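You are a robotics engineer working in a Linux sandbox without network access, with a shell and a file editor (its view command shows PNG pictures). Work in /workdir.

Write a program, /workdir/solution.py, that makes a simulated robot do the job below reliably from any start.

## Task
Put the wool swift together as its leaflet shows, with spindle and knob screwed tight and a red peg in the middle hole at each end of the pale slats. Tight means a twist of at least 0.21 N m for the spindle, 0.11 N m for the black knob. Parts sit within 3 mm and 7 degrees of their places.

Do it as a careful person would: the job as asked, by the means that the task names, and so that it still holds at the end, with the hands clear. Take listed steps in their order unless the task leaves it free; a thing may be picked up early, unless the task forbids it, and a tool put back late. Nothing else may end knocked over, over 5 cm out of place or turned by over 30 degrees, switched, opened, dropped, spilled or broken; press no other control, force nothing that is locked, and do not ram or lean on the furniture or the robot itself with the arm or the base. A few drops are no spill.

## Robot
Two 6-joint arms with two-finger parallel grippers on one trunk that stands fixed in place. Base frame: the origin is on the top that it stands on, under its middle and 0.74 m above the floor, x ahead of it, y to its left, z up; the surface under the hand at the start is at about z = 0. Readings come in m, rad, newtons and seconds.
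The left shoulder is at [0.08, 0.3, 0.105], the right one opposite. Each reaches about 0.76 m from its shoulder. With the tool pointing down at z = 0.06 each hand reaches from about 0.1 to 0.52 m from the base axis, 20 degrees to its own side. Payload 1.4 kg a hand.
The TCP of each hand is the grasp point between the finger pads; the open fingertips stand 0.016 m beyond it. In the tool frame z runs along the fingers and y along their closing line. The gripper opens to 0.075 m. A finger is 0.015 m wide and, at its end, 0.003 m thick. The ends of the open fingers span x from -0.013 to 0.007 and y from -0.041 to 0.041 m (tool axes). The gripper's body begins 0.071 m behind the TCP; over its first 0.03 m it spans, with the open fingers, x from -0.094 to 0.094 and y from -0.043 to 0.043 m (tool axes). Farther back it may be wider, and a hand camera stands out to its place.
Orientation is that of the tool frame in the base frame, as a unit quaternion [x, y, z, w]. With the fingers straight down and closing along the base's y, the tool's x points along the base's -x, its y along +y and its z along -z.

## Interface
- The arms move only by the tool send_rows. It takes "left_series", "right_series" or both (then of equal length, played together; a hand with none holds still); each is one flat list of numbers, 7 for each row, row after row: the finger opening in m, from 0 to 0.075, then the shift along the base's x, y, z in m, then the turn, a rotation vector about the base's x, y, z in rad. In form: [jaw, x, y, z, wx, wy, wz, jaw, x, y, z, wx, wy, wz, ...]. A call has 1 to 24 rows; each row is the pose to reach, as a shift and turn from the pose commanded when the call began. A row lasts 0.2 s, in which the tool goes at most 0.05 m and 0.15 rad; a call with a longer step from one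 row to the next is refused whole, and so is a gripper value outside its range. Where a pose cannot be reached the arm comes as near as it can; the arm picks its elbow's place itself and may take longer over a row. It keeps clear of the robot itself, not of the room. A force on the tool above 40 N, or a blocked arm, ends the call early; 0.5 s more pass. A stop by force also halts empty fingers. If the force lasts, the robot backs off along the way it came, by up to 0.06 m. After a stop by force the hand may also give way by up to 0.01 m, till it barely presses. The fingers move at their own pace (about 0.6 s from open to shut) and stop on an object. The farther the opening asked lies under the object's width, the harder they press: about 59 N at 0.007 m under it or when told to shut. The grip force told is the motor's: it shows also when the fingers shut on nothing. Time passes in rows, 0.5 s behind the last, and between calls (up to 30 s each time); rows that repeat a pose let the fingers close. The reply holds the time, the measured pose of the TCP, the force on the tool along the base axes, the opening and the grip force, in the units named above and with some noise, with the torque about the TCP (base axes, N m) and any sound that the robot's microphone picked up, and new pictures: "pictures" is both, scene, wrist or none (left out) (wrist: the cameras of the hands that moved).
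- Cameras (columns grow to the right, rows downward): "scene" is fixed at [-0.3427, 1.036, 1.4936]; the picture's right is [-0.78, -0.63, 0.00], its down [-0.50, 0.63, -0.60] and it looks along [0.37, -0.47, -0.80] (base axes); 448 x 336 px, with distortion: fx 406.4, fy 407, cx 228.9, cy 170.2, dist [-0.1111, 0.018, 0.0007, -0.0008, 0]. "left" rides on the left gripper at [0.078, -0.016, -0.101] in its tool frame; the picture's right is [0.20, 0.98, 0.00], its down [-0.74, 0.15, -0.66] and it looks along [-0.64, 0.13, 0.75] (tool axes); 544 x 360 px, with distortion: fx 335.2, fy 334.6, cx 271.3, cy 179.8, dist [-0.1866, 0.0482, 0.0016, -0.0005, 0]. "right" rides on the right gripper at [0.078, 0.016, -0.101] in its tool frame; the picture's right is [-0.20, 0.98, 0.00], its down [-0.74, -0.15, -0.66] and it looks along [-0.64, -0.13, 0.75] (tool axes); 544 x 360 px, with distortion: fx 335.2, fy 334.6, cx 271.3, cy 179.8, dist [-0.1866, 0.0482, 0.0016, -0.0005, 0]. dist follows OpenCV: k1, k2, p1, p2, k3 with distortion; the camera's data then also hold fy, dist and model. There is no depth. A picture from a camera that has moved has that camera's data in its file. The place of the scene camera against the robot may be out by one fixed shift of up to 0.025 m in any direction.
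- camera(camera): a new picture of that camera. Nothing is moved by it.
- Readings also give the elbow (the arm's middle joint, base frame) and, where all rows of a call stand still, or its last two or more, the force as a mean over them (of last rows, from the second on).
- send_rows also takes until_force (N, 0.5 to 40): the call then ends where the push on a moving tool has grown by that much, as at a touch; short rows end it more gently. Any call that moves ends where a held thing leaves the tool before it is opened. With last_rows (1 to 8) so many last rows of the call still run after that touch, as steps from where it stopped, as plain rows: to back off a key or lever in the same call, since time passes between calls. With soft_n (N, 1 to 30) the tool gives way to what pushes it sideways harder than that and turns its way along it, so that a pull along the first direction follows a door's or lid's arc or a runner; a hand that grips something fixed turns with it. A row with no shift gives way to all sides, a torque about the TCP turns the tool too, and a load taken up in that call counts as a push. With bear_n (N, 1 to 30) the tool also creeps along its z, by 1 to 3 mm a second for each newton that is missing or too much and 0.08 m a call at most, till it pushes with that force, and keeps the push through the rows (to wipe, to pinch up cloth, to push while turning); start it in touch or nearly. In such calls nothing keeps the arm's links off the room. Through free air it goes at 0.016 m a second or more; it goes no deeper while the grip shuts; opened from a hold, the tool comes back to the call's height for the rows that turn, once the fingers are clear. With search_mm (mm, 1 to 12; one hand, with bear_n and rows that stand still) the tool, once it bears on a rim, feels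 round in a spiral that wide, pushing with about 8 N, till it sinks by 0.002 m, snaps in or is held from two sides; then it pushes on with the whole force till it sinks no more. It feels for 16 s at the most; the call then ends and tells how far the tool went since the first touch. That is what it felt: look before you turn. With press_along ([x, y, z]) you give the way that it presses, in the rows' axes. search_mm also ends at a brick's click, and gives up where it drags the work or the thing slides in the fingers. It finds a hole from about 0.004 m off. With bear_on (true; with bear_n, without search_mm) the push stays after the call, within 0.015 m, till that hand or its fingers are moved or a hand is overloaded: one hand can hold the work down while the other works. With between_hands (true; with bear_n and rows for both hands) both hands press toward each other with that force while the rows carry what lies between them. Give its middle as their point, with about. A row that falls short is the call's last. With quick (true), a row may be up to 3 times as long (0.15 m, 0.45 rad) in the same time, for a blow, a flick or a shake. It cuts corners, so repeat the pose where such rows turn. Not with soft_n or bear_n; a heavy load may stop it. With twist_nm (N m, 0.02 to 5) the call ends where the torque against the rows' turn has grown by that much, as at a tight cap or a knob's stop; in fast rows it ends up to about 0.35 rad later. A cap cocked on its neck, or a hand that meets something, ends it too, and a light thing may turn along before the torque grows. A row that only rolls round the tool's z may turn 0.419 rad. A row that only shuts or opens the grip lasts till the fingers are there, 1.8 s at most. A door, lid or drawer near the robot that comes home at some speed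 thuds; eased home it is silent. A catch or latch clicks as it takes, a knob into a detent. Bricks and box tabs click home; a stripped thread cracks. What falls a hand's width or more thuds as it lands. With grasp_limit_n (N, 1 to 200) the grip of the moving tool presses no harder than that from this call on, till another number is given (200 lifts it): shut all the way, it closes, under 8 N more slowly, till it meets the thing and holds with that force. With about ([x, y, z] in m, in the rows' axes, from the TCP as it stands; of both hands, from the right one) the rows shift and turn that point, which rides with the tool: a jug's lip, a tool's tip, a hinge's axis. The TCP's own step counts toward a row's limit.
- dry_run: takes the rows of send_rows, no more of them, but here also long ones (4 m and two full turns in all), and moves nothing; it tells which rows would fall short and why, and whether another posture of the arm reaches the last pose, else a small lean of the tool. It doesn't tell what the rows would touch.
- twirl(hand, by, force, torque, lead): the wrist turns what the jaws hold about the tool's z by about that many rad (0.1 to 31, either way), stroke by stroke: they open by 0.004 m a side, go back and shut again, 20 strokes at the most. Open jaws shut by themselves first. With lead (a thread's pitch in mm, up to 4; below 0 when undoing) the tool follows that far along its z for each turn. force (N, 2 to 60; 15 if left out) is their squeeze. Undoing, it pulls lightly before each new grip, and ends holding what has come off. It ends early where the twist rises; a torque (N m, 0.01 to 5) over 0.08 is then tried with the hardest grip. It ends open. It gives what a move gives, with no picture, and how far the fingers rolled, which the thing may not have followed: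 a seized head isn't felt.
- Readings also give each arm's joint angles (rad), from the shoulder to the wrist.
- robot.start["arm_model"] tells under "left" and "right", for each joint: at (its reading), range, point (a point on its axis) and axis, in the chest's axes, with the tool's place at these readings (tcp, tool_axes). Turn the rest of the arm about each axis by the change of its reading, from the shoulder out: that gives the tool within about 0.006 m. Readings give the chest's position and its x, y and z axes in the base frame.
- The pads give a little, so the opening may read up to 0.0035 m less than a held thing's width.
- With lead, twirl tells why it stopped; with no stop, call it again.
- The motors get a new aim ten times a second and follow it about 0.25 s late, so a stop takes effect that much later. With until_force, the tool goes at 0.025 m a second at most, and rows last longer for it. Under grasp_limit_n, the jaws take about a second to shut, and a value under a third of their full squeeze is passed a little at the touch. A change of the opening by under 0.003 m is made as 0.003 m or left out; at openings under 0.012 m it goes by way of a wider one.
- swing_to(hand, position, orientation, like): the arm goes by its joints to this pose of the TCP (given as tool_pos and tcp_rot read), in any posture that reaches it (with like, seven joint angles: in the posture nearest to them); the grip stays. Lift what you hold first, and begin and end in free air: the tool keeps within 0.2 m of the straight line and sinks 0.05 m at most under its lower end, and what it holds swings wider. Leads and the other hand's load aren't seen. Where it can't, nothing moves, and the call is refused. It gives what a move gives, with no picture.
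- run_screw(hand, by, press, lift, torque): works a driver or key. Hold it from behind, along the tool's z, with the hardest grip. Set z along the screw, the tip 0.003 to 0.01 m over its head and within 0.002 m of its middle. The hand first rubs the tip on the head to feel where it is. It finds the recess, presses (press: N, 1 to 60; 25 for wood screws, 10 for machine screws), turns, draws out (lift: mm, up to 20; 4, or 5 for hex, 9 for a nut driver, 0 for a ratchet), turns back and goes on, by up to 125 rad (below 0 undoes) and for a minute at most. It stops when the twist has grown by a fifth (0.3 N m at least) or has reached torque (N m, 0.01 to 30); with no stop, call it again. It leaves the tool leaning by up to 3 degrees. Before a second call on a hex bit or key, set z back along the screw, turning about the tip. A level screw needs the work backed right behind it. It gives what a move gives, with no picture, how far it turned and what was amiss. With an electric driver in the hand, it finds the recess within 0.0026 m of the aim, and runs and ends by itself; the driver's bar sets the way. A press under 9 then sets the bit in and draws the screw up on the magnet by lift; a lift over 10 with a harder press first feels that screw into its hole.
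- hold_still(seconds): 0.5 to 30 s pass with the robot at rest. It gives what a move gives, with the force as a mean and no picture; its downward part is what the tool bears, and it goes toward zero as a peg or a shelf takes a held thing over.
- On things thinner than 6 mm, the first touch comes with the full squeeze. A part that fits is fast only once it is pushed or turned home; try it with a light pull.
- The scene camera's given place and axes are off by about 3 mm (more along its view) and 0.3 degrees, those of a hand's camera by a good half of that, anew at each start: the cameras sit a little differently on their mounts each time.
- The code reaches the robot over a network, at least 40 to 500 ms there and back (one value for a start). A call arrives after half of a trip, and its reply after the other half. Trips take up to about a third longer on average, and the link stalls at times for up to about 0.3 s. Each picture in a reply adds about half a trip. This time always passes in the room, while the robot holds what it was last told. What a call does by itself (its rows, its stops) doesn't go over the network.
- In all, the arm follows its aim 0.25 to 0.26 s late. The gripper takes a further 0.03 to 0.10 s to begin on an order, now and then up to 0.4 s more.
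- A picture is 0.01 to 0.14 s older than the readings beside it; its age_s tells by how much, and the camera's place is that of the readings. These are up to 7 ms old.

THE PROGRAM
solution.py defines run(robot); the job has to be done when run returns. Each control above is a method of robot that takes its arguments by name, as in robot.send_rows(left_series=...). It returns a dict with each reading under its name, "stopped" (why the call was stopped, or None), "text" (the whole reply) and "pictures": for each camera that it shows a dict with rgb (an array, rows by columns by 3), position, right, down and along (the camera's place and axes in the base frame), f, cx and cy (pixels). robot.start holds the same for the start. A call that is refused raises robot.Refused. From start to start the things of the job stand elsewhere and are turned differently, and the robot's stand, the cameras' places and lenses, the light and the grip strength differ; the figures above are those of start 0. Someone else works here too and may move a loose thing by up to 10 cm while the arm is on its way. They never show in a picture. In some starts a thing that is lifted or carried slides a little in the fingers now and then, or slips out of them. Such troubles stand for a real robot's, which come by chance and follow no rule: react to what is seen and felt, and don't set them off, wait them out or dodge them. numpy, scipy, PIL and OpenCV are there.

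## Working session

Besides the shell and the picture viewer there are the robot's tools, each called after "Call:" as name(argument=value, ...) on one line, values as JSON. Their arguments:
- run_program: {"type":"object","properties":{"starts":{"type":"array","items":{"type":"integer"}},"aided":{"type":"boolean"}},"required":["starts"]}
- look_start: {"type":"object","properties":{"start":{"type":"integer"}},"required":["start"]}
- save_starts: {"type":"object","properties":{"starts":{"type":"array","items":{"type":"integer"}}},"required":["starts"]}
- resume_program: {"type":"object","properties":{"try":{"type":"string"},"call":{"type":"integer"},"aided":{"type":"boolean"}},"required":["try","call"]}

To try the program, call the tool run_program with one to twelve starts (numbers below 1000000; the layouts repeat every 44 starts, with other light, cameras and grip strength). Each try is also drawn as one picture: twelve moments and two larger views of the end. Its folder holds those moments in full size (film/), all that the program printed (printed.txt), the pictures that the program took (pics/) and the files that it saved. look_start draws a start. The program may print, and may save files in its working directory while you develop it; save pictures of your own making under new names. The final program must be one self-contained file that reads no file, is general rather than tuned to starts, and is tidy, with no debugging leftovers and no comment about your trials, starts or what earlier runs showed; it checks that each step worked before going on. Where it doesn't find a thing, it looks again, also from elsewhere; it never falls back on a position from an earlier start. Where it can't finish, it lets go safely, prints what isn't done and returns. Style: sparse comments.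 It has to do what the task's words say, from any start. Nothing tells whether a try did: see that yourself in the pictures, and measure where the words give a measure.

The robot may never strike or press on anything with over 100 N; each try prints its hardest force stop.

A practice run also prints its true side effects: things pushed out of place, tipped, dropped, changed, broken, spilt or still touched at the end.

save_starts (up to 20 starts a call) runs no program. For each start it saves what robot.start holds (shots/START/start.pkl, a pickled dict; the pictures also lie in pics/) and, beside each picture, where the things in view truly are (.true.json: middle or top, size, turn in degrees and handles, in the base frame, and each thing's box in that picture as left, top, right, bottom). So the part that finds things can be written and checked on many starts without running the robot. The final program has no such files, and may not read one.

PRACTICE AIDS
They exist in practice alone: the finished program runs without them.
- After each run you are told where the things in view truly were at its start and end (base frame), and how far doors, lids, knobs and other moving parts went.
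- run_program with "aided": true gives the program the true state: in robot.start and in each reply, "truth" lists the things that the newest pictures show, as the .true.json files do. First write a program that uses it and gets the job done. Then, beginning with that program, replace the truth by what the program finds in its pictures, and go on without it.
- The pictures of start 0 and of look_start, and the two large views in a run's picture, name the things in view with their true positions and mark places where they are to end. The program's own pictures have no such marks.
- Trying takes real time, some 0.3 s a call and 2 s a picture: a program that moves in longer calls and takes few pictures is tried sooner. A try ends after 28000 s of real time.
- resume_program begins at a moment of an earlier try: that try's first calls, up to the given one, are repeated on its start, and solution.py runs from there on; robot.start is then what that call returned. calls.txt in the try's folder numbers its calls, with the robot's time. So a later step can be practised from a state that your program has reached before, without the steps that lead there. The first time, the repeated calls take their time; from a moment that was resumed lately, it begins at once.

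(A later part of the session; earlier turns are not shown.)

```bash
cd /workdir && cat src/01_math.py src/02_kin.py src/05_world.py
```

```text
"""Assembles the wool swift. Lengths are in m, poses are 4 x 4 matrices in the base frame."""
import contextlib
import copy
import functools
import itertools
from collections import namedtuple

import cv2
import numpy as np
from numpy.linalg import norm
from scipy import ndimage
from scipy.linalg import block_diag
from scipy.sparse.csgraph import dijkstra
from scipy.spatial import ConvexHull
from scipy.spatial.transform import Rotation

X, Y, Z = np.eye(3)
MM = 0.001
DEG = np.pi / 180


class Trouble(Exception):
    """A step could not be done as planned."""


class Blocked(Trouble):
    """There is no free way to a pose."""


class Stopped(Trouble):
    """A move ended before its goal."""


# ---------------------------------------------------------------- geometry

def turn(v):
    return cv2.Rodrigues(np.array(v, float))[0]


def rotvec(R):
    return Rotation.from_matrix(R).as_rotvec()


def pose(p=(0, 0, 0), R=np.eye(3)):
    T = np.eye(4)
    T[:3, :3], T[:3, 3] = R, p
    return T


def flat(x, y, yaw=0.0, z=0.0):
    return pose((x, y, z), turn(Z * yaw))


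def inv(T):
    return pose(-T[:3, :3].T @ T[:3, 3], T[:3, :3].T)


def apply(T, P):
    return np.asarray(P) @ T[:3, :3].T + T[:3, 3]


def twist(v):
    return pose(v[:3], turn(v[3:]))


def untwist(T):
    return np.r_[T[:3, 3], rotvec(T[:3, :3])]


def adjoint(T):
    A = np.zeros((6, 6))
    A[:3, :3] = A[3:, 3:] = T[:3, :3]
    A[:3, 3:] = np.cross(T[:3, 3], T[:3, :3].T).T
    return A


def raised(T, dz):
    return pose(Z * dz) @ T


def heading(T, axis=0):
    return np.arctan2(T[1, axis], T[0, axis])


def wrap(a, period=2 * np.pi):
    return (a + period / 2) % period - period / 2


def unit(v):
    return v / (norm(v, axis=-1, keepdims=True) + 1e-12)


def between(a, b):
    """The shortest rotation that takes direction a to b."""
    w = np.cross(a, b)
    return turn(unit(w) * np.arctan2(norm(w), a @ b))


def spread(shift, angle):
    """Standard deviations of a pose, given in mm and degrees."""
    return np.r_[np.ones(3) * shift * MM, np.ones(3) * angle * DEG]


# ---------------------------------------------------------------- arm kinematics
# Joints: azimuth, shoulder, elbow, wrist pitch, wrist swing, roll. All zero is the
# upper arm upright, the forearm level and the tool pointing down.

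SIDES = {"left": 1, "right": -1}
AXES = np.array([Z, Y, Y, Y, X, Z])
LINKS = np.array([(0.02, 0, 0.045), (0, 0, 0.264), (0.245, 0, 0.06), (0, 0, -0.074),
                  (0, 0, 0), (-0.044, 0, -0.1663)])
DOWN = np.diag([-1.0, 1, -1])
LOW = np.array([-2.58, -1.535, -1.535, -3.106, -1.535, -2.059])
HIGH = np.array([2.58, 2.059, 1.483, -0.035, 1.535, 2.059])


def foot(side):
    return np.array([0.06, 0.3 * side, 0.06])


def frames(side, q):
    """The frames before each joint and of the tool, for one or many postures."""
    q = np.asarray(q)
    F = np.zeros(q.shape[:-1] + (7, 4, 4))
    F[..., 0, :, :] = pose(foot(side))
    for i in range(6):
        K = np.cross(np.eye(3), AXES[i])
        a = q[..., i, None, None]
        R = F[..., i, :3, :3] @ (np.eye(3) + np.sin(a) * K + (1 - np.cos(a)) * (K @ K))
        F[..., i + 1, :3, :3] = R @ DOWN if i == 5 else R
        F[..., i + 1, :3, 3] = F[..., i, :3, 3] + R @ LINKS[i]
    F[..., 3, 3] = 1
    return F


def forward(side, q):
    return frames(side, q)[..., 6, :, :]


def inverse(side, T):
    """The posture for one or many tool poses; not a number where there is none."""
    R = T[..., :3, :3] @ DOWN
    w = T[..., :3, 3] - R @ LINKS[5] - foot(side)
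    azimuth = np.arctan2(w[..., 1], w[..., 0])
    c, s = np.cos(azimuth)[..., None], np.sin(azimuth)[..., None]
    ahead, across = c * R[..., 0, :] + s * R[..., 1, :], c * R[..., 1, :] - s * R[..., 0, :]
    pitch = np.arctan2(ahead[..., 2], R[..., 2, 2])
    r = np.hypot(w[..., 0], w[..., 1]) - 0.02 + 0.074 * np.sin(pitch)
    z = w[..., 2] - 0.045 + 0.074 * np.cos(pitch)
    d, upper, fore = np.hypot(r, z), 0.264, norm(LINKS[2])
    with np.errstate(invalid="ignore"):
        shoulder = np.arctan2(r, z) - np.arccos((d * d + upper ** 2 - fore ** 2) / (2 * d * upper))
    slope = np.arctan2(r - upper * np.sin(shoulder), z - upper * np.cos(shoulder))
    slope = slope - np.arctan2(0.245, 0.06)
    return np.stack([azimuth, shoulder, slope - shoulder, pitch - slope,
                     -np.arcsin(np.clip(across[..., 2], -1, 1)),
                     np.arctan2(across[..., 0], across[..., 1])], -1)


def leeway(q):
    """How far the nearest joint is from its end."""
    return np.nan_to_num(np.minimum(q - LOW, HIGH - q), nan=-9).min(-1)


def jacobian(side, q, point):
    """Motion of a point on the tool, and its turn, for each joint."""
    F = frames(side, q)[:6]
    axes = np.einsum("nij,nj->ni", F[:, :3, :3], AXES)
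    return np.c_[np.cross(axes, point - F[:, :3, 3]), axes].T


def downward(yaw, pitch=0.0):
    """Tool axes: closing across the heading yaw, the fingers leaning along it by pitch."""
    return turn(Z * yaw) @ turn(-Y * pitch) @ DOWN

# ---------------------------------------------------------------- what is where

class Filter:
    """One Kalman filter over the errors of both arms, their cameras and every part."""

    def __init__(self):
        self.P, self.nodes = np.zeros((0, 0)), []

    def enter(self, node, cov):
        node.filter, node.at = self, slice(len(self.P), len(self.P) + len(cov))
        self.P = block_diag(self.P, cov)
        self.nodes.append(node)

    def relative(self, node, to):
        """The pose of a node in the axes of another or of the base, and how it depends on the errors."""
        if to is None:
            return node.T, node.gain()
        T = inv(to.T) @ node.T
        return T, node.gain() - adjoint(inv(T)) @ to.gain()

    def covariance(self, node, to):
        G = self.relative(node, to)[1]
        return G @ self.P @ G.T + 1e-12 * np.eye(6)

    def update(self, node, to, found, information):
        """Takes in a fit that has already weighed the prior against its information."""
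        G = self.relative(node, to)[1]
        PG, S = self.P @ G.T, self.covariance(node, to)
        for _ in range(2):
            step = PG @ np.linalg.solve(S, untwist(inv(self.relative(node, to)[0]) @ found))
            for other in self.nodes:
                other.shift(step[other.at])
        S = S + np.diag(spread(0.06, 0.04) ** 2)
        self.P = self.P - PG @ np.linalg.solve(np.eye(6) + information @ S, information) @ PG.T
        self.P = (self.P + self.P.T) / 2

    def expect(self, node, to, T, sd):
        """Takes in that a node has the pose T, as far as the deviations sd say."""
        now, information = self.relative(node, to)[0], np.diag(1 / np.square(sd))
        weight = information + np.linalg.inv(self.covariance(node, to))
        self.update(node, to, now @ twist(np.linalg.solve(weight, information @ untwist(inv(now) @ T))),
                    information)

    def mix(self, rows, G, noise=0.0):
        """Replaces some errors by a mix of the others, plus fresh noise."""
        F = np.eye(len(self.P))
        F[rows] = G
        self.P = F @ self.P @ F.T
        self.P[rows, rows] += noise


class Body:
    """A rigid thing that rests on the table, rides on another thing or is held in a hand."""

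    def __init__(self, filter, name, shape=None):
        self.name, self.shape = name, shape
        self.parent, self.local = None, np.eye(4)
        self.known, self.missed, self.seat = False, False, None
        filter.enter(self, np.zeros((6, 6)))

    @property
    def T(self):
        return self.local if self.parent is None else self.parent.T @ self.local

    def gain(self):
        G = np.zeros((6, len(self.filter.P)))
        G[:, self.at] = np.eye(6)
        return G if self.parent is None else G + adjoint(inv(self.local)) @ self.parent.gain()

    def shift(self, step):
        self.local = self.local @ twist(step)

    def attach(self, parent):
        self.local, G = self.filter.relative(self, parent)
        self.parent = parent
        self.filter.mix(self.at, G)

    def noise(self, sd, axes):
        """A covariance along the axes of a frame, as one along this body's own."""
        A = adjoint(pose(R=self.T[:3, :3].T @ axes[:3, :3]))
        return A @ np.diag(np.square(sd)) @ A.T

    def loosen(self, sd, axes=np.eye(4)):
        self.filter.P[self.at, self.at] += self.noise(sd, axes)

    def reset(self, parent, local, sd):
        self.parent, self.local, self.known, self.missed = parent, local, True, False
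        self.filter.mix(self.at, 0, self.noise(sd, np.eye(4) if parent is None else parent.T))

    def root(self):
        return self.parent.root() if isinstance(self.parent, Body) else self


class Arm:
    """An arm whose true posture differs from its readings by errors that the cameras reveal."""

    # The errors: the foot's pose, then for each joint an offset, a scale, give under the
    # hand's weight, backlash, and a wobble that is new after each move.
    WOBBLE = np.array([3.0, 1.4, 0.8, 1.6, 2.2, 5.0]) * MM
    SPREAD = np.r_[1.5, 1.5, 2, 9, 9, 9, 7, 7, 7, 40, 40, 40, np.full(6, 5), 0, 1.5, 1.5, 10, 15, 10,
                   1.5, 0.5, 1.5, 1.5, 2.5, 3, WOBBLE / MM] * MM

    def __init__(self, filter, name, start):
        self.name, self.side = name, SIDES[name]
        self.errors, self.play = np.zeros(len(self.SPREAD)), np.zeros(6)
        self.errors[[2, 24]] = 0.002, -0.002
        self.q = self.home = self.angles(start)
        # At the start the fingertips are nearly where they are read, whatever the angles' errors.
        tip, tied = forward(self.side, self.q)[:3, 3], np.eye(len(self.SPREAD))
        tied[:3, 3:6] = np.cross(tip - foot(self.side), np.eye(3)).T
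        tied[:3, 6:12] = -jacobian(self.side, self.q, tip)[:3]
        filter.enter(self, tied * self.SPREAD ** 2 @ tied.T)
        self.camera, self.table_tone = Body(filter, name + " camera"), None
        self.load, self.hold = None, None

    def angles(self, reply):
        q = np.array(reply[self.name + "_joint angles"])[[0, 1, 3, 4, 5, 6]]
        q = (q - np.pi / 2 * np.array([0, 0, 1, 1, 1, 0])) * (-self.side, 1, 1, 1, self.side, self.side)
        tip = forward(self.side, q)[:3, 3]
        J = jacobian(self.side, q, tip)[:3]
        return q + J.T @ np.linalg.solve(J @ J.T + 0.01 * np.eye(3), reply[self.name + "_tool_pos"] - tip)

    def read(self, reply):
        q = self.angles(reply)
        self.play = np.clip(self.play + (q - self.q) / 0.004, -1, 1)
        kept, rows = np.exp(-abs(q - self.q) / 0.05), slice(self.at.stop - 6, self.at.stop)
        self.errors[-6:] *= kept
        self.filter.mix(rows, np.eye(len(self.filter.P))[rows] * kept[:, None],
                        np.diag(self.WOBBLE ** 2 * (1 - kept ** 2)))
        self.q, self.gap = q, reply[self.name + "_finger_gap"]
        self.force, self.torque = reply[self.name + "_wrist_force"], reply[self.name + "_wrist_torque"]
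        self.shift(0)

    def terms(self, q):
        weight = -12 * jacobian(self.side, q, apply(forward(self.side, q), (-0.04, 0, -0.13)))[2]
        return np.array([np.ones(6), q - self.home, weight, self.play, np.ones(6)])

    def bend(self, q):
        return (self.terms(q) * self.errors[6:].reshape(-1, 6)).sum(0)

    def shift(self, step):
        self.errors = self.errors + step
        self.stand = pose(foot(self.side)) @ twist(self.errors[:6]) @ pose(-foot(self.side))
        self.posture = self.q + self.bend(self.q)
        self.T, self.sensitivity = self.stand @ forward(self.side, self.posture), None

    def solve(self, T):
        return inverse(self.side, inv(self.stand) @ T)

    def leeway(self, q):
        return leeway(q - self.posture + self.q)

    def limbs(self, posture):
        F = self.stand @ frames(self.side, posture)
        return [(UPPER_ARM, F[2]), (FOREARM, F[3]), (HAND, F[6])]

    def solids(self):
        """What the arm hides from the other arm's camera."""
        (_, elbow), (_, wrist), _ = self.limbs(self.posture)
        return np.vstack([UPPER_ARM.solids @ inv(elbow), FOREARM.solids @ inv(wrist),
                          np.vstack([HAND.solids[:2], hand_solids(self.gap)]) @ inv(self.T)])

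    def gain(self):
        if self.sensitivity is None:
            T = forward(self.side, self.posture)
            J = adjoint(pose(R=T[:3, :3].T)) @ jacobian(self.side, self.posture, T[:3, 3])
            self.sensitivity = np.hstack([adjoint(inv(T) @ pose(foot(self.side)))]
                                         + [J * term for term in self.terms(self.q)])
        G = np.zeros((6, len(self.filter.P)))
        G[:, self.at] = self.sensitivity
        return G


FREE = 10.0
PUSH = np.array([0.005, 0.005, 0.0003, 0.003, 0.003, 0.04])
SLIDE = np.array([0.003, 0.0005, 0.003, 0.02, 0.08, 0.02])
ON_TABLE = np.array([0.02, 0.02, 0.0001, 0.001, 0.001, 0.1])


class World(Filter):
    """The arms and the things on the table, kept up to date from the hand cameras."""

    def __init__(self, start):
        super().__init__()
        self.rng = np.random.default_rng(0)
        self.arms = [Arm(self, name, start) for name in SIDES]
        self.base, self.cross = Body(self, "base slat", BASE), Body(self, "cross slat", CROSS)
        self.lower, self.upper = Body(self, "lower pale slat", LOWER), Body(self, "upper pale slat", UPPER)
        self.spindle, self.knob = Body(self, "spindle", SPINDLE), Body(self, "knob", KNOB)
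        self.discs = [Body(self, "disc", DISC) for _ in range(2)]
        self.pegs = [Body(self, "peg", PEG) for _ in range(4)]
        self.block, self.leaflet = Body(self, "block", BLOCK), Body(self, "leaflet", LEAFLET)
        self.heights, self.clutter = None, None
        self.trace = []
        self.read(start)
        for arm in self.arms:
            mount = inv(forward(arm.side, arm.q)) @ View(start["pictures"][arm.name]).given
            arm.camera.reset(arm, mount, np.zeros(6))
            arm.camera.loosen(np.r_[1.1 * MM, 1.1 * MM, 2.2 * MM, np.ones(3) * 0.2 * DEG], arm.camera.T)

    def read(self, reply):
        self.reply = reply
        for arm in self.arms:
            arm.read(reply)

    def other(self, arm):
        return self.arms[arm is self.arms[0]]

    def bodies(self):
        return [node for node in self.nodes
                if isinstance(node, Body) and node.shape and node.known and node.root().known]

    def boxes(self, but=()):
        return [box for body in self.bodies() if body not in but for box in body.shape.placed(body.T)]

    def tidy(self, body=None):
        """Takes a body that has turned up out of the clutter, and works out the distances to the rest."""
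        if self.heights is not None:
            if body:
                self.heights[clearance(TABLE[::2, ::2], body.shape.placed(body.T)) < 0.025] = 0
            full = self.heights[..., None] >= np.arange(CELL / 2, 0.28, 2 * CELL)
            self.clutter = ndimage.distance_transform_edt(~full, 2 * CELL) - CELL

    def hiders(self, view, but=None):
        """The solids that may hide something in a view, in its camera's axes."""
        return np.vstack([view.hand] + [body.shape.solids @ inv(body.T) @ view.T
                                        for body in self.bodies() if body is not but])

    def develop(self, arm, picture):
        view = View(picture)
        view.arm, view.reply = arm, self.reply
        self.situate(view)
        view.develop(view.T, self.hiders(view), arm.table_tone)
        return view

    def situate(self, view):
        """Gives a view the present estimate of its camera's pose."""
        camera = view.arm.camera
        view.T, view.doubt = camera.T, self.covariance(camera, None)
        view.hand = np.vstack([hand_solids(view.arm.gap) @ camera.local, self.other(view.arm).solids() @ view.T])

    def gauge(self, view):
        """Places the camera on the hand by the outline of its empty fingers."""
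        arm, camera = view.arm, view.arm.camera
        fit = match(view, fingers(arm.gap), inv(camera.local), self.covariance(arm, camera),
                    view.hand[:0], self.rng)
        if fit and fit.support > 0.7:
            self.update(arm, camera, fit.T, fit.information)
            self.situate(view)
        return fit

    def jostle(self):
        """Allows for the swift having been pushed, and for its parts having shifted in their play."""
        self.base.loosen(PUSH / 3)
        for body in self.bodies():
            if body.seat:
                local = body.seat.local
                spin = heading(body.local) - heading(local) if body is self.lower else 0
                body.reset(body.parent, local @ flat(0, 0, spin), body.seat.play)

    def fit(self, view, body, offset=None):
        """Fits a body within its doubt; an edge in front of its own colour need not show."""
        fit = match(view, body.shape, inv(view.T) @ body.T, self.covariance(body, view.arm.camera),
                    self.hiders(view, body), self.rng, offset)
        alike = [other.shape.solids @ inv(other.T) @ view.T for other in self.bodies()
                 if other is not body and other.shape.colour == body.shape.colour]
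        if fit and alike:
            backed = hidden(np.vstack(alike), 1.3 * apply(fit.T, fit.E[:, :3]))
            fit.support = np.average(fit.hits, weights=(1 + fit.rim) * np.maximum(fit.hits, 1 - 0.7 * backed))
        return fit

    def spot(self, view, body):
        """Fits a body where it is believed to be, or nearby if it has been pushed or has slid in the fingers."""
        def loosen(share):
            self.P, link = firm.copy(), body
            while link is not root:
                link.loosen(link.seat.play * share if link.seat else spread(0.5, 1) * share)
                link = link.parent
            root.loosen(*((SLIDE * share, root.parent.T) if root.parent else (PUSH * share,)))

        fit, root, firm = self.fit(view, body), body.root(), self.P
        if fit and fit.count > 40 and (fit.support < 0.8 or fit.surprise > 30) and body is not self.leaflet:
            loosen(1)
            again = self.fit(view, body)
            if again and again.support > 0.75 and again.tint > 0.5 and grade(again) > grade(fit) + 0.1:
                loosen(min(np.sqrt(again.surprise), 1))
                again = self.fit(view, body, untwist(inv(body.T) @ view.T @ again.T))
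                if again:
                    again.moved = True
                    return again
            self.P = firm
        return fit

    def observe(self, view, but=()):
        """Fits all known things that the view should show, the plainest first; returns the good fits."""
        camera, waiting, seen = view.arm.camera, [], {}
        view.fits = {}
        self.situate(view)
        for body in self.bodies():
            T = inv(view.T) @ body.T
            if body not in but and view.shows(apply(T, body.shape.balls[:, :3]), -20).any():
                waiting.append((Sighting(view, body.shape, T, view.hand).count, body))
        view.missed = []
        for _, body in sorted(waiting, key=lambda entry: -entry[0]):
            fit = view.fits[body] = self.spot(view, body)
            if fit and fit.support > 0.55 and (fit.tint > 0.4 or fit.support > 0.8) and fit.surprise < 50:
                self.update(body, camera, fit.T, fit.information)
                view.T, seen[body], body.missed = camera.T, fit, False
            elif fit and fit.count > 40 and fit.share > 0.2 and fit.support < 0.5:
                view.missed.append(body)
                body.missed = True
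        self.situate(view)
        return seen
```

```bash
cd /workdir && cat src/04_vision.py src/06_find.py
```

```text
# ---------------------------------------------------------------- pictures

# Warmth, greenness and lightness against the table's: where each begins, holds and ends.
COLOURS = {
    "table": [(-0.3, -0.15, 0.14, 0.26), (-0.07, -0.04, 0.04, 0.07), (-1.0, -0.75, 8, 9)],
    "pale": [(0.35, 0.55, 1.2, 1.5), (-0.05, -0.01, 0.12, 0.2), (-9, -8, 8, 9)],
    "dark": [(0.25, 0.42, 1.1, 1.3), (-0.2, -0.14, -0.04, -0.01), (-9, -8, 0, 0.3)],
    "red": [(0.5, 0.7, 8, 9), (-9, -8, -0.19, -0.12), (-9, -8, 8, 9)],
    "white": [(0.1, 0.19, 0.48, 0.6), (-0.12, -0.07, 0.05, 0.1), (-0.45, -0.1, 8, 9)],
    "black": [(-0.3, -0.1, 0.35, 0.5), (-0.12, -0.07, 0.05, 0.1), (-9, -8, -0.7, -0.4)],
}


def ramp(x, zero, one):
    return np.clip((x - zero) / (one - zero), 0, 1)


def hidden(solids, P, slack=0.0):
    """Which points lie behind one of the convex solids, all in camera axes."""
    if not len(solids) or not len(P):
        return np.zeros(len(P), bool)
    rate = (solids[..., :3] @ P.T).astype(np.float32)
    t = -solids[..., 3:].astype(np.float32) / np.where(abs(rate) < 1e-9, 1e-9, rate)
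    enter, leave = np.where(rate < 0, t, 0).max(1), np.where(rate < 0, 1, t).min(1)
    return ((np.minimum(leave, 1) - np.maximum(enter, 0)) * norm(P, axis=1) > slack).any(0)


def lookup(image, u, mode=cv2.INTER_LINEAR):
    u = u.astype(np.float32)
    return cv2.remap(image, u[..., 0], u[..., 1], mode, borderMode=cv2.BORDER_REPLICATE)


class View:
    """A picture with its lens, its edges by direction, and its colours as judged against the table."""

    def __init__(self, picture):
        self.rgb = picture["rgb"]
        self.f = np.array([picture["f"], picture.get("fy", picture["f"])])
        self.c = np.array([picture["cx"], picture["cy"]])
        self.k = np.array(picture.get("dist", np.zeros(5)), float)
        self.size = np.array(self.rgb.shape[1::-1])
        axes = np.array([picture["right"], picture["down"], picture["along"]]).T
        self.given = pose(picture["position"], Rotation.from_matrix(axes).as_matrix())

    def pixels(self, P):
        z = np.maximum(P[..., 2], 1e-4)
        x, y, k = P[..., 0] / z, P[..., 1] / z, self.k
        r = np.minimum(x * x + y * y, 3)
        g = 1 + r * (k[0] + r * (k[1] + r * k[4]))
        return np.stack([x * g + 2 * k[2] * x * y + k[3] * (r + 2 * x * x),
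                         y * g + k[2] * (r + 2 * y * y) + 2 * k[3] * x * y], -1) * self.f + self.c

    def rays(self, u):
        K = np.array([(self.f[0], 0, self.c[0]), (0, self.f[1], self.c[1]), (0, 0, 1)])
        flat_rays = cv2.undistortPoints(np.array(u, float).reshape(-1, 1, 2), K, self.k)[:, 0]
        return np.c_[flat_rays, np.ones(len(flat_rays))]

    def shows(self, P, margin=3):
        u = self.pixels(P)
        return (P[..., 2] > 0.03) & ((u > margin) & (u < self.size - 1 - margin)).all(-1)

    def develop(self, camera, solids, usual=None):
        """Works out edges and colours; the table is the bluest on its plane, or what is like its usual tone."""
        L = np.log(cv2.GaussianBlur(self.rgb, (0, 0), 0.8).astype(np.float32) + 8)
        L = L @ np.array([(1, -0.5, 1 / 3), (0, 1, 1 / 3), (-1, -0.5, 1 / 3)], np.float32)
        u = np.mgrid[0:self.size[0]:4, 0:self.size[1]:4].T
        self.open = 1 - hidden(self.hand, self.rays(u)).reshape(u.shape[:2]).astype(np.float32)
        self.open = cv2.erode(self.open, np.ones((3, 3)))
        u = u[1::3, 1::3].reshape(-1, 2)
        rays = self.rays(u)
        P = rays * (camera[2, 3] / np.maximum(-rays @ camera[2, :3], 1e-3))[:, None]
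        spot = apply(camera, P)
        clear = (abs(spot[:, 0] - 0.28) < 0.33) & (abs(spot[:, 1]) < 0.65) & ~hidden(solids, P)
        tones = L[u[:, 1], u[:, 0]][clear if clear.sum() > 30 else slice(None)]
        tones = tones[tones[:, 2] >= np.percentile(tones[:, 2], 15)]
        if usual is None:
            tones = tones[tones[:, 0] <= np.percentile(tones[:, 0], 60)]
        else:
            tones = np.vstack([tones[(abs(tones - usual) < (0.08, 0.04, 0.6)).all(1)]] + [usual] * 25)
        self.table = np.median(tones, 0)
        self.tones = L - self.table
        self.image = self.rgb.astype(np.float32) * (140 / np.exp(self.table[2]))
        self.colours = {}
        smooth = cv2.GaussianBlur(self.image, (0, 0), 1.2)
        gx, gy = cv2.Sobel(smooth, -1, 1, 0) / 8, cv2.Sobel(smooth, -1, 0, 1) / 8
        xx, xy, yy = (cv2.transform(g, np.ones((1, 3))) for g in (gx * gx, gx * gy, gy * gy))
        maps = []
        for a in np.arange(8) * np.pi / 8:
            along = np.maximum(xx * np.cos(a) ** 2 + xy * np.sin(2 * a) + yy * np.sin(a) ** 2, 0)
            excess = np.sqrt(along) - np.sqrt(np.maximum(xx + yy - along, 0))
            maps.append(cv2.GaussianBlur(ramp(excess, 1, 9).astype(np.float32), (0, 0), 1.3))
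        self.directed = (np.array(maps) * 255).astype(np.uint8)

    def colour(self, name):
        if name not in self.colours:
            self.colours[name] = np.prod([ramp(tone, *limits[:2]) * ramp(tone, *limits[:1:-1]) for tone, limits
                                          in zip(cv2.split(self.tones), COLOURS[name])], 0)
        return self.colours[name]

    def nearest_edges(self, u, n, reach):
        """Offset and strength of the clearest edge across each point, along its normal n."""
        s = np.arange(-reach - 1, reach + 1.1, 0.5)
        along = u[:, None] + n[:, None] * s[:, None]
        profile = sum(lookup(self.image, along + n[:, None, ::-1] * (o, -o), cv2.INTER_CUBIC)
                      for o in (-1, 0, 1)) / 3
        g, s = norm(profile[:, 2:] - profile[:, :-2], axis=2), s[2:-2]
        peak = g[:, 1:-1] * ((g[:, 1:-1] >= g[:, :-2]) & (g[:, 1:-1] > g[:, 2:]))
        k = np.argmax(np.minimum(peak, 40 + 0.1 * peak) * np.exp(-0.7 * (s / reach) ** 2), 1)
        i = np.arange(len(u))
        a, b, c = g[i, k], g[i, k + 1], g[i, k + 2]
        return s[k] + np.clip(0.25 * (a - c) / np.minimum(a - 2 * b + c, -1e-6), -0.5, 0.5), peak[i, k]


class Sighting:
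    """How a shape at the pose T, in camera axes, should look in a view."""

    def __init__(self, view, shape, T, solids):
        self.view, self.shape, self.solids = view, shape, solids
        self.place(T)

    def place(self, T):
        E, rim = self.shape.outline(inv(T)[:3, 3])
        keep = np.flatnonzero(self.view.shows(apply(T, E[:, :3])))
        P = apply(T, E[keep, :3])
        keep = keep[~hidden(self.shape.solids @ inv(T), P, 0.001) & ~hidden(self.solids, P, 0.0005)]
        self.share, self.count = len(keep) / max(len(E), 1), len(keep)
        self.E, self.rim = E[keep], rim[keep]
        self.project(T)

    def project(self, T):
        self.T, E = T, self.E
        P = apply(T, E[:, :3])
        self.u = self.view.pixels(P)
        J = np.stack([(self.view.pixels(P + T[:3, i] * 1e-6) - self.u) * 1e6 for i in range(3)], -1)
        self.J = np.concatenate([J, np.cross(E[:, None, :3], J)], -1)
        n = unit(np.einsum("nij,nj->ni", J, E[:, 3:6]))[:, ::-1] * (1, -1)
        outward = np.einsum("ni,nij,nj->n", n, J, E[:, 6:9] + E[:, 9:12])
        self.n = np.where(outward[:, None] < 0, -n, n)

    def search(self, cov, rng):
        """Tries many poses within the covariance and returns the most promising offsets."""
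        pick = np.linspace(0, self.count - 1, min(self.count, 120)).astype(int)
        u, n, J, rim = self.u[pick], self.n[pick], self.J[pick], (self.rim * self.E[:, 13])[pick]
        direction = np.round(np.arctan2(n[:, 1], n[:, 0]) / np.pi * 8).astype(int) % 8
        root, tint = np.linalg.cholesky(cov), self.view.colour(self.shape.colour)
        J = J @ root
        scale = np.sqrt((J ** 2).sum((1, 2)).mean())
        if scale < 1.5:
            return [np.zeros(6)]
        gentle = np.linalg.cholesky(np.linalg.inv(np.eye(6) + np.einsum("nij,nik->jk", J, J) / len(J) / 4))
        z = rng.normal(0, 1.2, (int(np.clip(8 * scale ** 2, 200, 3000)), 6))
        for width in (2, 1.2, 0.7, 0):
            at = u + np.einsum("nij,kj->kni", J, z, optimize=True)
            x, y = np.clip(np.round(at), 0, self.view.size - 1).astype(int).transpose(2, 0, 1)
            contrast = lookup(tint, at - 2 * n) - 0.6 * lookup(tint, at + 3 * n)
            score = self.view.directed[direction, y, x].mean(1) / 255 - 0.006 * (z ** 2).sum(1)
            z = z[np.argsort(-score - 0.4 * contrast @ rim / (rim.sum() + 5))[:30]]
            if width:
                z = np.vstack([z, np.repeat(z, 12, 0) + rng.normal(0, width, (360, 6)) @ gentle.T])
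        return [root @ z[0], np.zeros(6)]

    def fit(self, cov, offset):
        """Draws the shape onto the edges near it; blur and facets may swell its outline."""
        T0, stiffness = self.T, np.diag(np.r_[np.zeros(6), 1 / 0.25 ** 2, 1 / 0.0003 ** 2])
        stiffness[:6, :6] = np.linalg.inv(cov)
        T, swell, self.support = T0 @ twist(offset), np.zeros(2), 0
        for reach in (4, 3, 2, 2):
            self.project(T) if reach != 3 else self.place(T)
            if self.count < 12:
                return self
            d, strength = self.view.nearest_edges(self.u, self.n, reach)
            A = np.einsum("ni,nij->nj", self.n, self.J)
            A = np.c_[A, self.rim, (A[:, :2] * unit(self.E[:, :2])).sum(1) * self.E[:, 14]]
            x, gone = np.r_[np.zeros(6), swell], np.r_[untwist(inv(T0) @ T), 0, 0]
            for cut in (1.5, 1, 0.7, 0.5, 0.5):
                near = np.clip(1 - ((d - A @ x) / (cut * reach)) ** 2, 0, 1) ** 2
                w = ramp(strength, 4, 25) * near
                H = A.T @ (A * w[:, None])
                x = np.linalg.solve(H + stiffness, A.T @ (w * d) - stiffness @ gone)
            T, swell = T @ twist(x[:6]), x[6:]
        self.information = H[:6, :6] - H[:6, 6:] @ np.linalg.solve((H + stiffness)[6:, 6:], H[6:, :6])
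        self.hits, self.errors = ramp(strength, 3, 9) * (abs(d - A @ x) < 0.9), d - A @ x
        self.project(T)
        gone = untwist(inv(T0) @ T)
        self.surprise = gone @ stiffness[:6, :6] @ gone
        rim = self.rim * self.E[:, 13]
        inside = lookup(self.view.colour(self.shape.colour), (self.u - 2 * self.n)[None])[0]
        self.tint = (inside @ rim + 1) / (rim.sum() + 1)
        self.support = np.average(self.hits, weights=1 + self.rim)
        return self


def grade(fit):
    return fit.support + 0.3 * fit.tint - 0.003 * fit.surprise


def match(view, shape, T, cov, solids, rng, start=None):
    """The best fit of a shape within the covariance of the pose T, or None if it is out of sight."""
    sighting = Sighting(view, shape, T, solids)
    if sighting.count < 16:
        return None
    offsets = sighting.search(cov, rng) if start is None else [start]
    fits = [copy.copy(sighting).fit(cov, offset) for offset in offsets]
    fits = [fit for fit in fits if fit.support]
    return max(fits, key=grade, default=None)
# ---------------------------------------------------------------- finding things anew

CELL = 0.004
ASKEW = spread(4, 4)
TABLE = np.stack(np.meshgrid(np.arange(-0.06, 0.76, CELL), np.arange(-0.72, 0.84, CELL), [0], indexing="ij"), -1)[:, :, 0]


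def stencil(points, yaw):
    """Weights that answer to a patch of this outline, seen from above, and to its surroundings."""
    corners = (points @ turn(Z * yaw).T)[:, 1::-1] / CELL
    half = np.ceil(abs(corners).max(0)).astype(int) + 4
    patch = np.zeros(2 * half[::-1] + 1, np.uint8)
    cv2.fillConvexPoly(patch, cv2.convexHull(np.round((corners + half) * 8).astype(np.int32)), 1, shift=3)
    away = cv2.distanceTransform(1 - patch, cv2.DIST_L2, 3)
    border = (away > 1.2) & (away < 4)
    return (patch / patch.sum() - border / border.sum()).astype(np.float32)


def guesses(world, shape, rest, views, height=0.0):
    """Places at some height over the table where the colours suggest this shape, the likeliest first."""
    points = apply(rest, shape.edges[shape.edges[:, 13] > 0, :3])
    points = points[points[:, 2] < 0.05]
    size = np.ptp(points, axis=0)[:2]
    yaws = np.arange(0, np.pi, 0.02 / size.max()) if size.max() > 1.3 * size.min() else [0]
    stencils = [(yaw, stencil(points, yaw)) for yaw in (np.arange(-2, 3) * 0.04 if shape is LEAFLET else yaws)]
    found = []
    for view in views:
        P = apply(inv(view.T), TABLE + Z * (height + points[:, 2].mean() * (shape is not LEAFLET)))
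        seen = view.shows(P) & (lookup(view.open, view.pixels(P) / 4) > 0.9)
        if not seen.any():
            continue
        crop = tuple(slice(i.min(), i.max() + 1) for i in np.nonzero(seen))
        P, seen = P[crop], seen[crop]
        tint = lookup(view.colour(shape.colour), view.pixels(P)) * seen
        for body in world.bodies():
            behind = 2 if body.shape.colour == shape.colour else 1
            tint[tint > 0.2] *= ~hidden(body.shape.solids @ inv(body.T) @ view.T, behind * P[tint > 0.2])
        image = ((tint - 0.4) * seen).astype(np.float32)
        scores = np.array([cv2.filter2D(image, -1, weights, borderType=cv2.BORDER_CONSTANT) for _, weights in stencils])
        best = scores.max(0)
        found += [(best[i, j], view, flat(*TABLE[crop][i, j, :2], stencils[scores[:, i, j].argmax()][0]))
                  for i, j in zip(*np.nonzero((best == cv2.dilate(best, np.ones((9, 9)))) & (best > 0.28)))]
    return [guess[1:] for guess in sorted(found, key=lambda guess: -guess[0])]


def propped(world, shape, T):
    """The pose T on the table, raised and tilted so that the shape lies on top of the known things."""
    centres, middle, lifts = apply(T, shape.balls[:, :3]), shape.middle(T), np.arange(0, 0.08, 0.002)
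    touching = clearance(centres + lifts[:, None, None] * Z, world.boxes(), shape.balls[:, 3], 0.01) < 0
    needed = (touching * (lifts[:, None] + 0.002)).max(0) - (centres[:, 2] - shape.balls[:, 3])
    slopes = np.array(list(itertools.product(np.arange(-25, 26) * 0.025, repeat=2)))
    heights = (needed - slopes @ (centres - middle)[:, :2].T).max(1)
    best = np.argmin(heights + 0.003 * norm(slopes, axis=1))
    return pose(middle + Z * max(heights[best], 0), between(Z, unit(np.r_[-slopes[best], 1]))) @ pose(-middle) @ T


def merit(fit):
    """How much a fit speaks for or against a thing being there."""
    if fit is None:
        return 0
    score = np.sqrt(fit.count) * (fit.support - 0.65 - 0.5 * max(0.8 - fit.tint, 0))
    return score if score > 0 else max(score, -3) * ramp(fit.share, 0.15, 0.6)


def vet(world, shape, options, views, first=None, level=True):
    """Fits the likeliest of some poses in one view and hears the others on it: its merit and pose."""
    def fit(view, T, sd):
        A, relative = adjoint(pose(R=T[:3, :3].T)), inv(view.T) @ T
        B = adjoint(inv(relative))
        cov = A @ np.diag(np.square(sd if level else sd + ASKEW)) @ A.T
        cov += B @ view.doubt @ B.T * (0.2 if view is first else 2)
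        return match(view, shape, relative, cov, world.hiders(view), world.rng)

    T, score = options[0], 0
    if first:
        best = max((fit(first, T, np.array([0.006, 0.006, 0.001, 0.01, 0.01, 0.12])) for T in options), key=merit)
        if merit(best) <= 0:
            return 0, None
        T, score = first.T @ best.T, merit(best)
        if level:
            nearest = min(options, key=lambda option: norm(option - T))
            spot = first.T[:3, 3] + (T - first.T)[:3, 3] * (nearest - first.T)[2, 3] / (T - first.T)[2, 3]
            T = pose(spot, between(T[:3, :3] @ nearest[2, :3], Z) @ T[:3, :3])
    return score + sum(merit(fit(view, T, spread(1.5, 1.5))) for view in views if view is not first), T


def candidates(world, shapes, rest, height, views, near, reach):
    """The well-founded poses of shapes of one outline that lie in one way at about one height."""
    tried, turns = [], 1 if abs(rest[2, 2]) > 0.8 else 2 if shapes[0] is PEG or not len(shapes[0].flanks) else 12
    for view, T in guesses(world, shapes[0], rest, views, height):
        close = [good for spot, good in tried if norm(spot - T[:3, 3]) < 0.03]
        if any(close) or len(close) > 1 or len(tried) > 30 or near is not None and norm(T[:2, 3] - near) > reach:
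            continue
        options = [T @ flat(0, 0, 2 * np.pi * k / turns) @ rest for k in range(turns)]
        if height:
            lying, options = shapes[0].middle(options[0]), [propped(world, shapes[0], T) for T in options]
            if not max(0.004, height - 0.016) < (shapes[0].middle(options[0]) - lying)[2] < height + 0.016:
                continue
        results = [(*vet(world, shape, options, views, view, not height), shape) for shape in shapes]
        tried.append((T[:3, 3], max(score for score, _, _ in results) > 0.8))
        yield from ((score - 0.5 * bool(height), T, shape, bool(height)) for score, T, shape in results if score > 0.8)


def find(world, bodies, views, near=None, reach=9.0, fallen=False):
    """Looks for those of the bodies, all of one outline, whose place is not known; fallen ones may lie anyhow."""
    missing = [body for body in bodies if not body.known]
    if not missing:
        return
    shapes = list(dict.fromkeys(body.shape for body in missing))
    ways = itertools.product(shapes[0].rests, (0, 0.015, 0.04, 0.065)) if fallen else [(shapes[0].rests[0], 0)]
    found = [entry for rest, height in ways for entry in candidates(world, shapes, rest, height, views, near, reach)]
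    found.sort(key=lambda entry: (near is not None and 8 * norm(entry[1][:2, 3] - near)) - entry[0])
    world.verdicts = found  # dev
    for _, T, shape, askew in found:
        body = next((body for body in missing if body.shape is shape and not body.known), None)
        overlap = -clearance(apply(T, shape.balls[:, :3]), world.boxes(), shape.balls[:, 3], 0).mean()
        if body and (overlap < 0.002 or shape is LEAFLET):
            body.reset(None, T, ON_TABLE + (askew or shape is SPINDLE) * ASKEW)
            world.tidy(body)


def overturned(world, view, body):
    """The pose of a slat or knob if it looks more like lying the other way up, else None."""
    middle = pose(Z * (body.shape.edges[:, 2].max() / 2))
    poses = [body.T, body.T @ middle @ pose(R=turn(X * np.pi)) @ inv(middle)]
    fits = [match(view, body.shape, inv(view.T) @ T, np.diag(spread(0.5, 0.5) ** 2), world.hiders(view, body), world.rng)
            for T in poses]
    upright, inverted = (fit.support if fit else 0 for fit in fits)
    world.flip = upright, inverted  # dev
    return poses[1] if inverted > upright + 0.06 else None


def find_fitted(world, body, places, views):
    """Looks for a body in the likeliest of some places, each given as a parent and a pose on it."""
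    places = [(parent, local) for parent, local in places if parent.known
              and all(norm((other.T - parent.T @ local)[:3, 3]) > 0.003 for other in world.bodies()
                      if other.shape is body.shape)]
    scores = [vet(world, body.shape, [parent.T @ local], views)[0] for parent, local in places]
    if max(scores, default=0) > 0.8:
        body.reset(*places[np.argmax(scores)], spread(0.6, 2))


def refind(world, body, views):
    """Looks close by for a thing that is gone from its place on the table."""
    last, body.known = body.T, False
    find(world, [body], views, last[:2, 3], 0.16)
    found, body.known = body.known, True
    if not len(body.shape.flanks):
        body.local = min(spins(body.shape, body.T), key=lambda T: norm(T - last))
    return found


def respin(world, body, view):
    """Looks for a slat, with all that rides on it, swung round its middle."""
    start, firm, results = body.local, world.P.copy(), []
    body.loosen(np.r_[np.zeros(5), 0.12] + PUSH * (body.parent is None))
    for yaw in np.arange(-6, 7) * 0.25:
        body.local = start @ flat(0, 0, yaw)
        score = merit(world.fit(view, body))
        if score > 0.8:
            score += sum(merit(world.fit(view, rider)) for rider in world.bodies() if rider.parent is body)
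            results.append((score - abs(yaw), body.local))
    body.local = max(results, key=lambda result: result[0], default=(0, start))[1]
    if not results:
        world.P = firm
    return bool(results)


def survey_clutter(world, views):
    """How high other things stand on the table: the space that no view sees the table through."""
    floor = TABLE[::2, ::2]
    heights = np.zeros(floor.shape[:2])
    i, j = np.indices(heights.shape).reshape(2, -1)
    for z in np.arange(CELL, 0.2, 2 * CELL):
        foreign = np.zeros(len(i))
        for view in views:
            if len(i):
                P = apply(inv(view.T), floor[i, j] + Z * z)
                u = view.pixels(P)[None]
                seen = view.shows(P) & (lookup(view.open, u / 4)[0] > 0.9)
                keep = ~seen | (lookup(view.colour("table"), u)[0] < 0.5)
                i, j, foreign, seen, P = i[keep], j[keep], foreign[keep], seen[keep], P[keep]
                foreign[seen] += ~hidden(world.hiders(view) - (0, 0, 0, 0.008), P[seen] * 2)
        i, j = i[foreign > 0], j[foreign > 0]
        heights[i, j] = z
    return heights


def find_pegs(world, views):
    """Finds which way round the block lies, and the pegs and spindle that stand in it."""
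    ways = [world.block.T @ flat(0, 0, yaw) for yaw in (0, np.pi)]
    world.block.local = max(ways, key=lambda T: sum(vet(world, PEG, [T @ hole], views)[0] for hole in BLOCK_PEGS[2:]))
    for peg, hole in zip(world.pegs, BLOCK_PEGS):
        peg.reset(world.block, hole, spread(0.4, 1))
```

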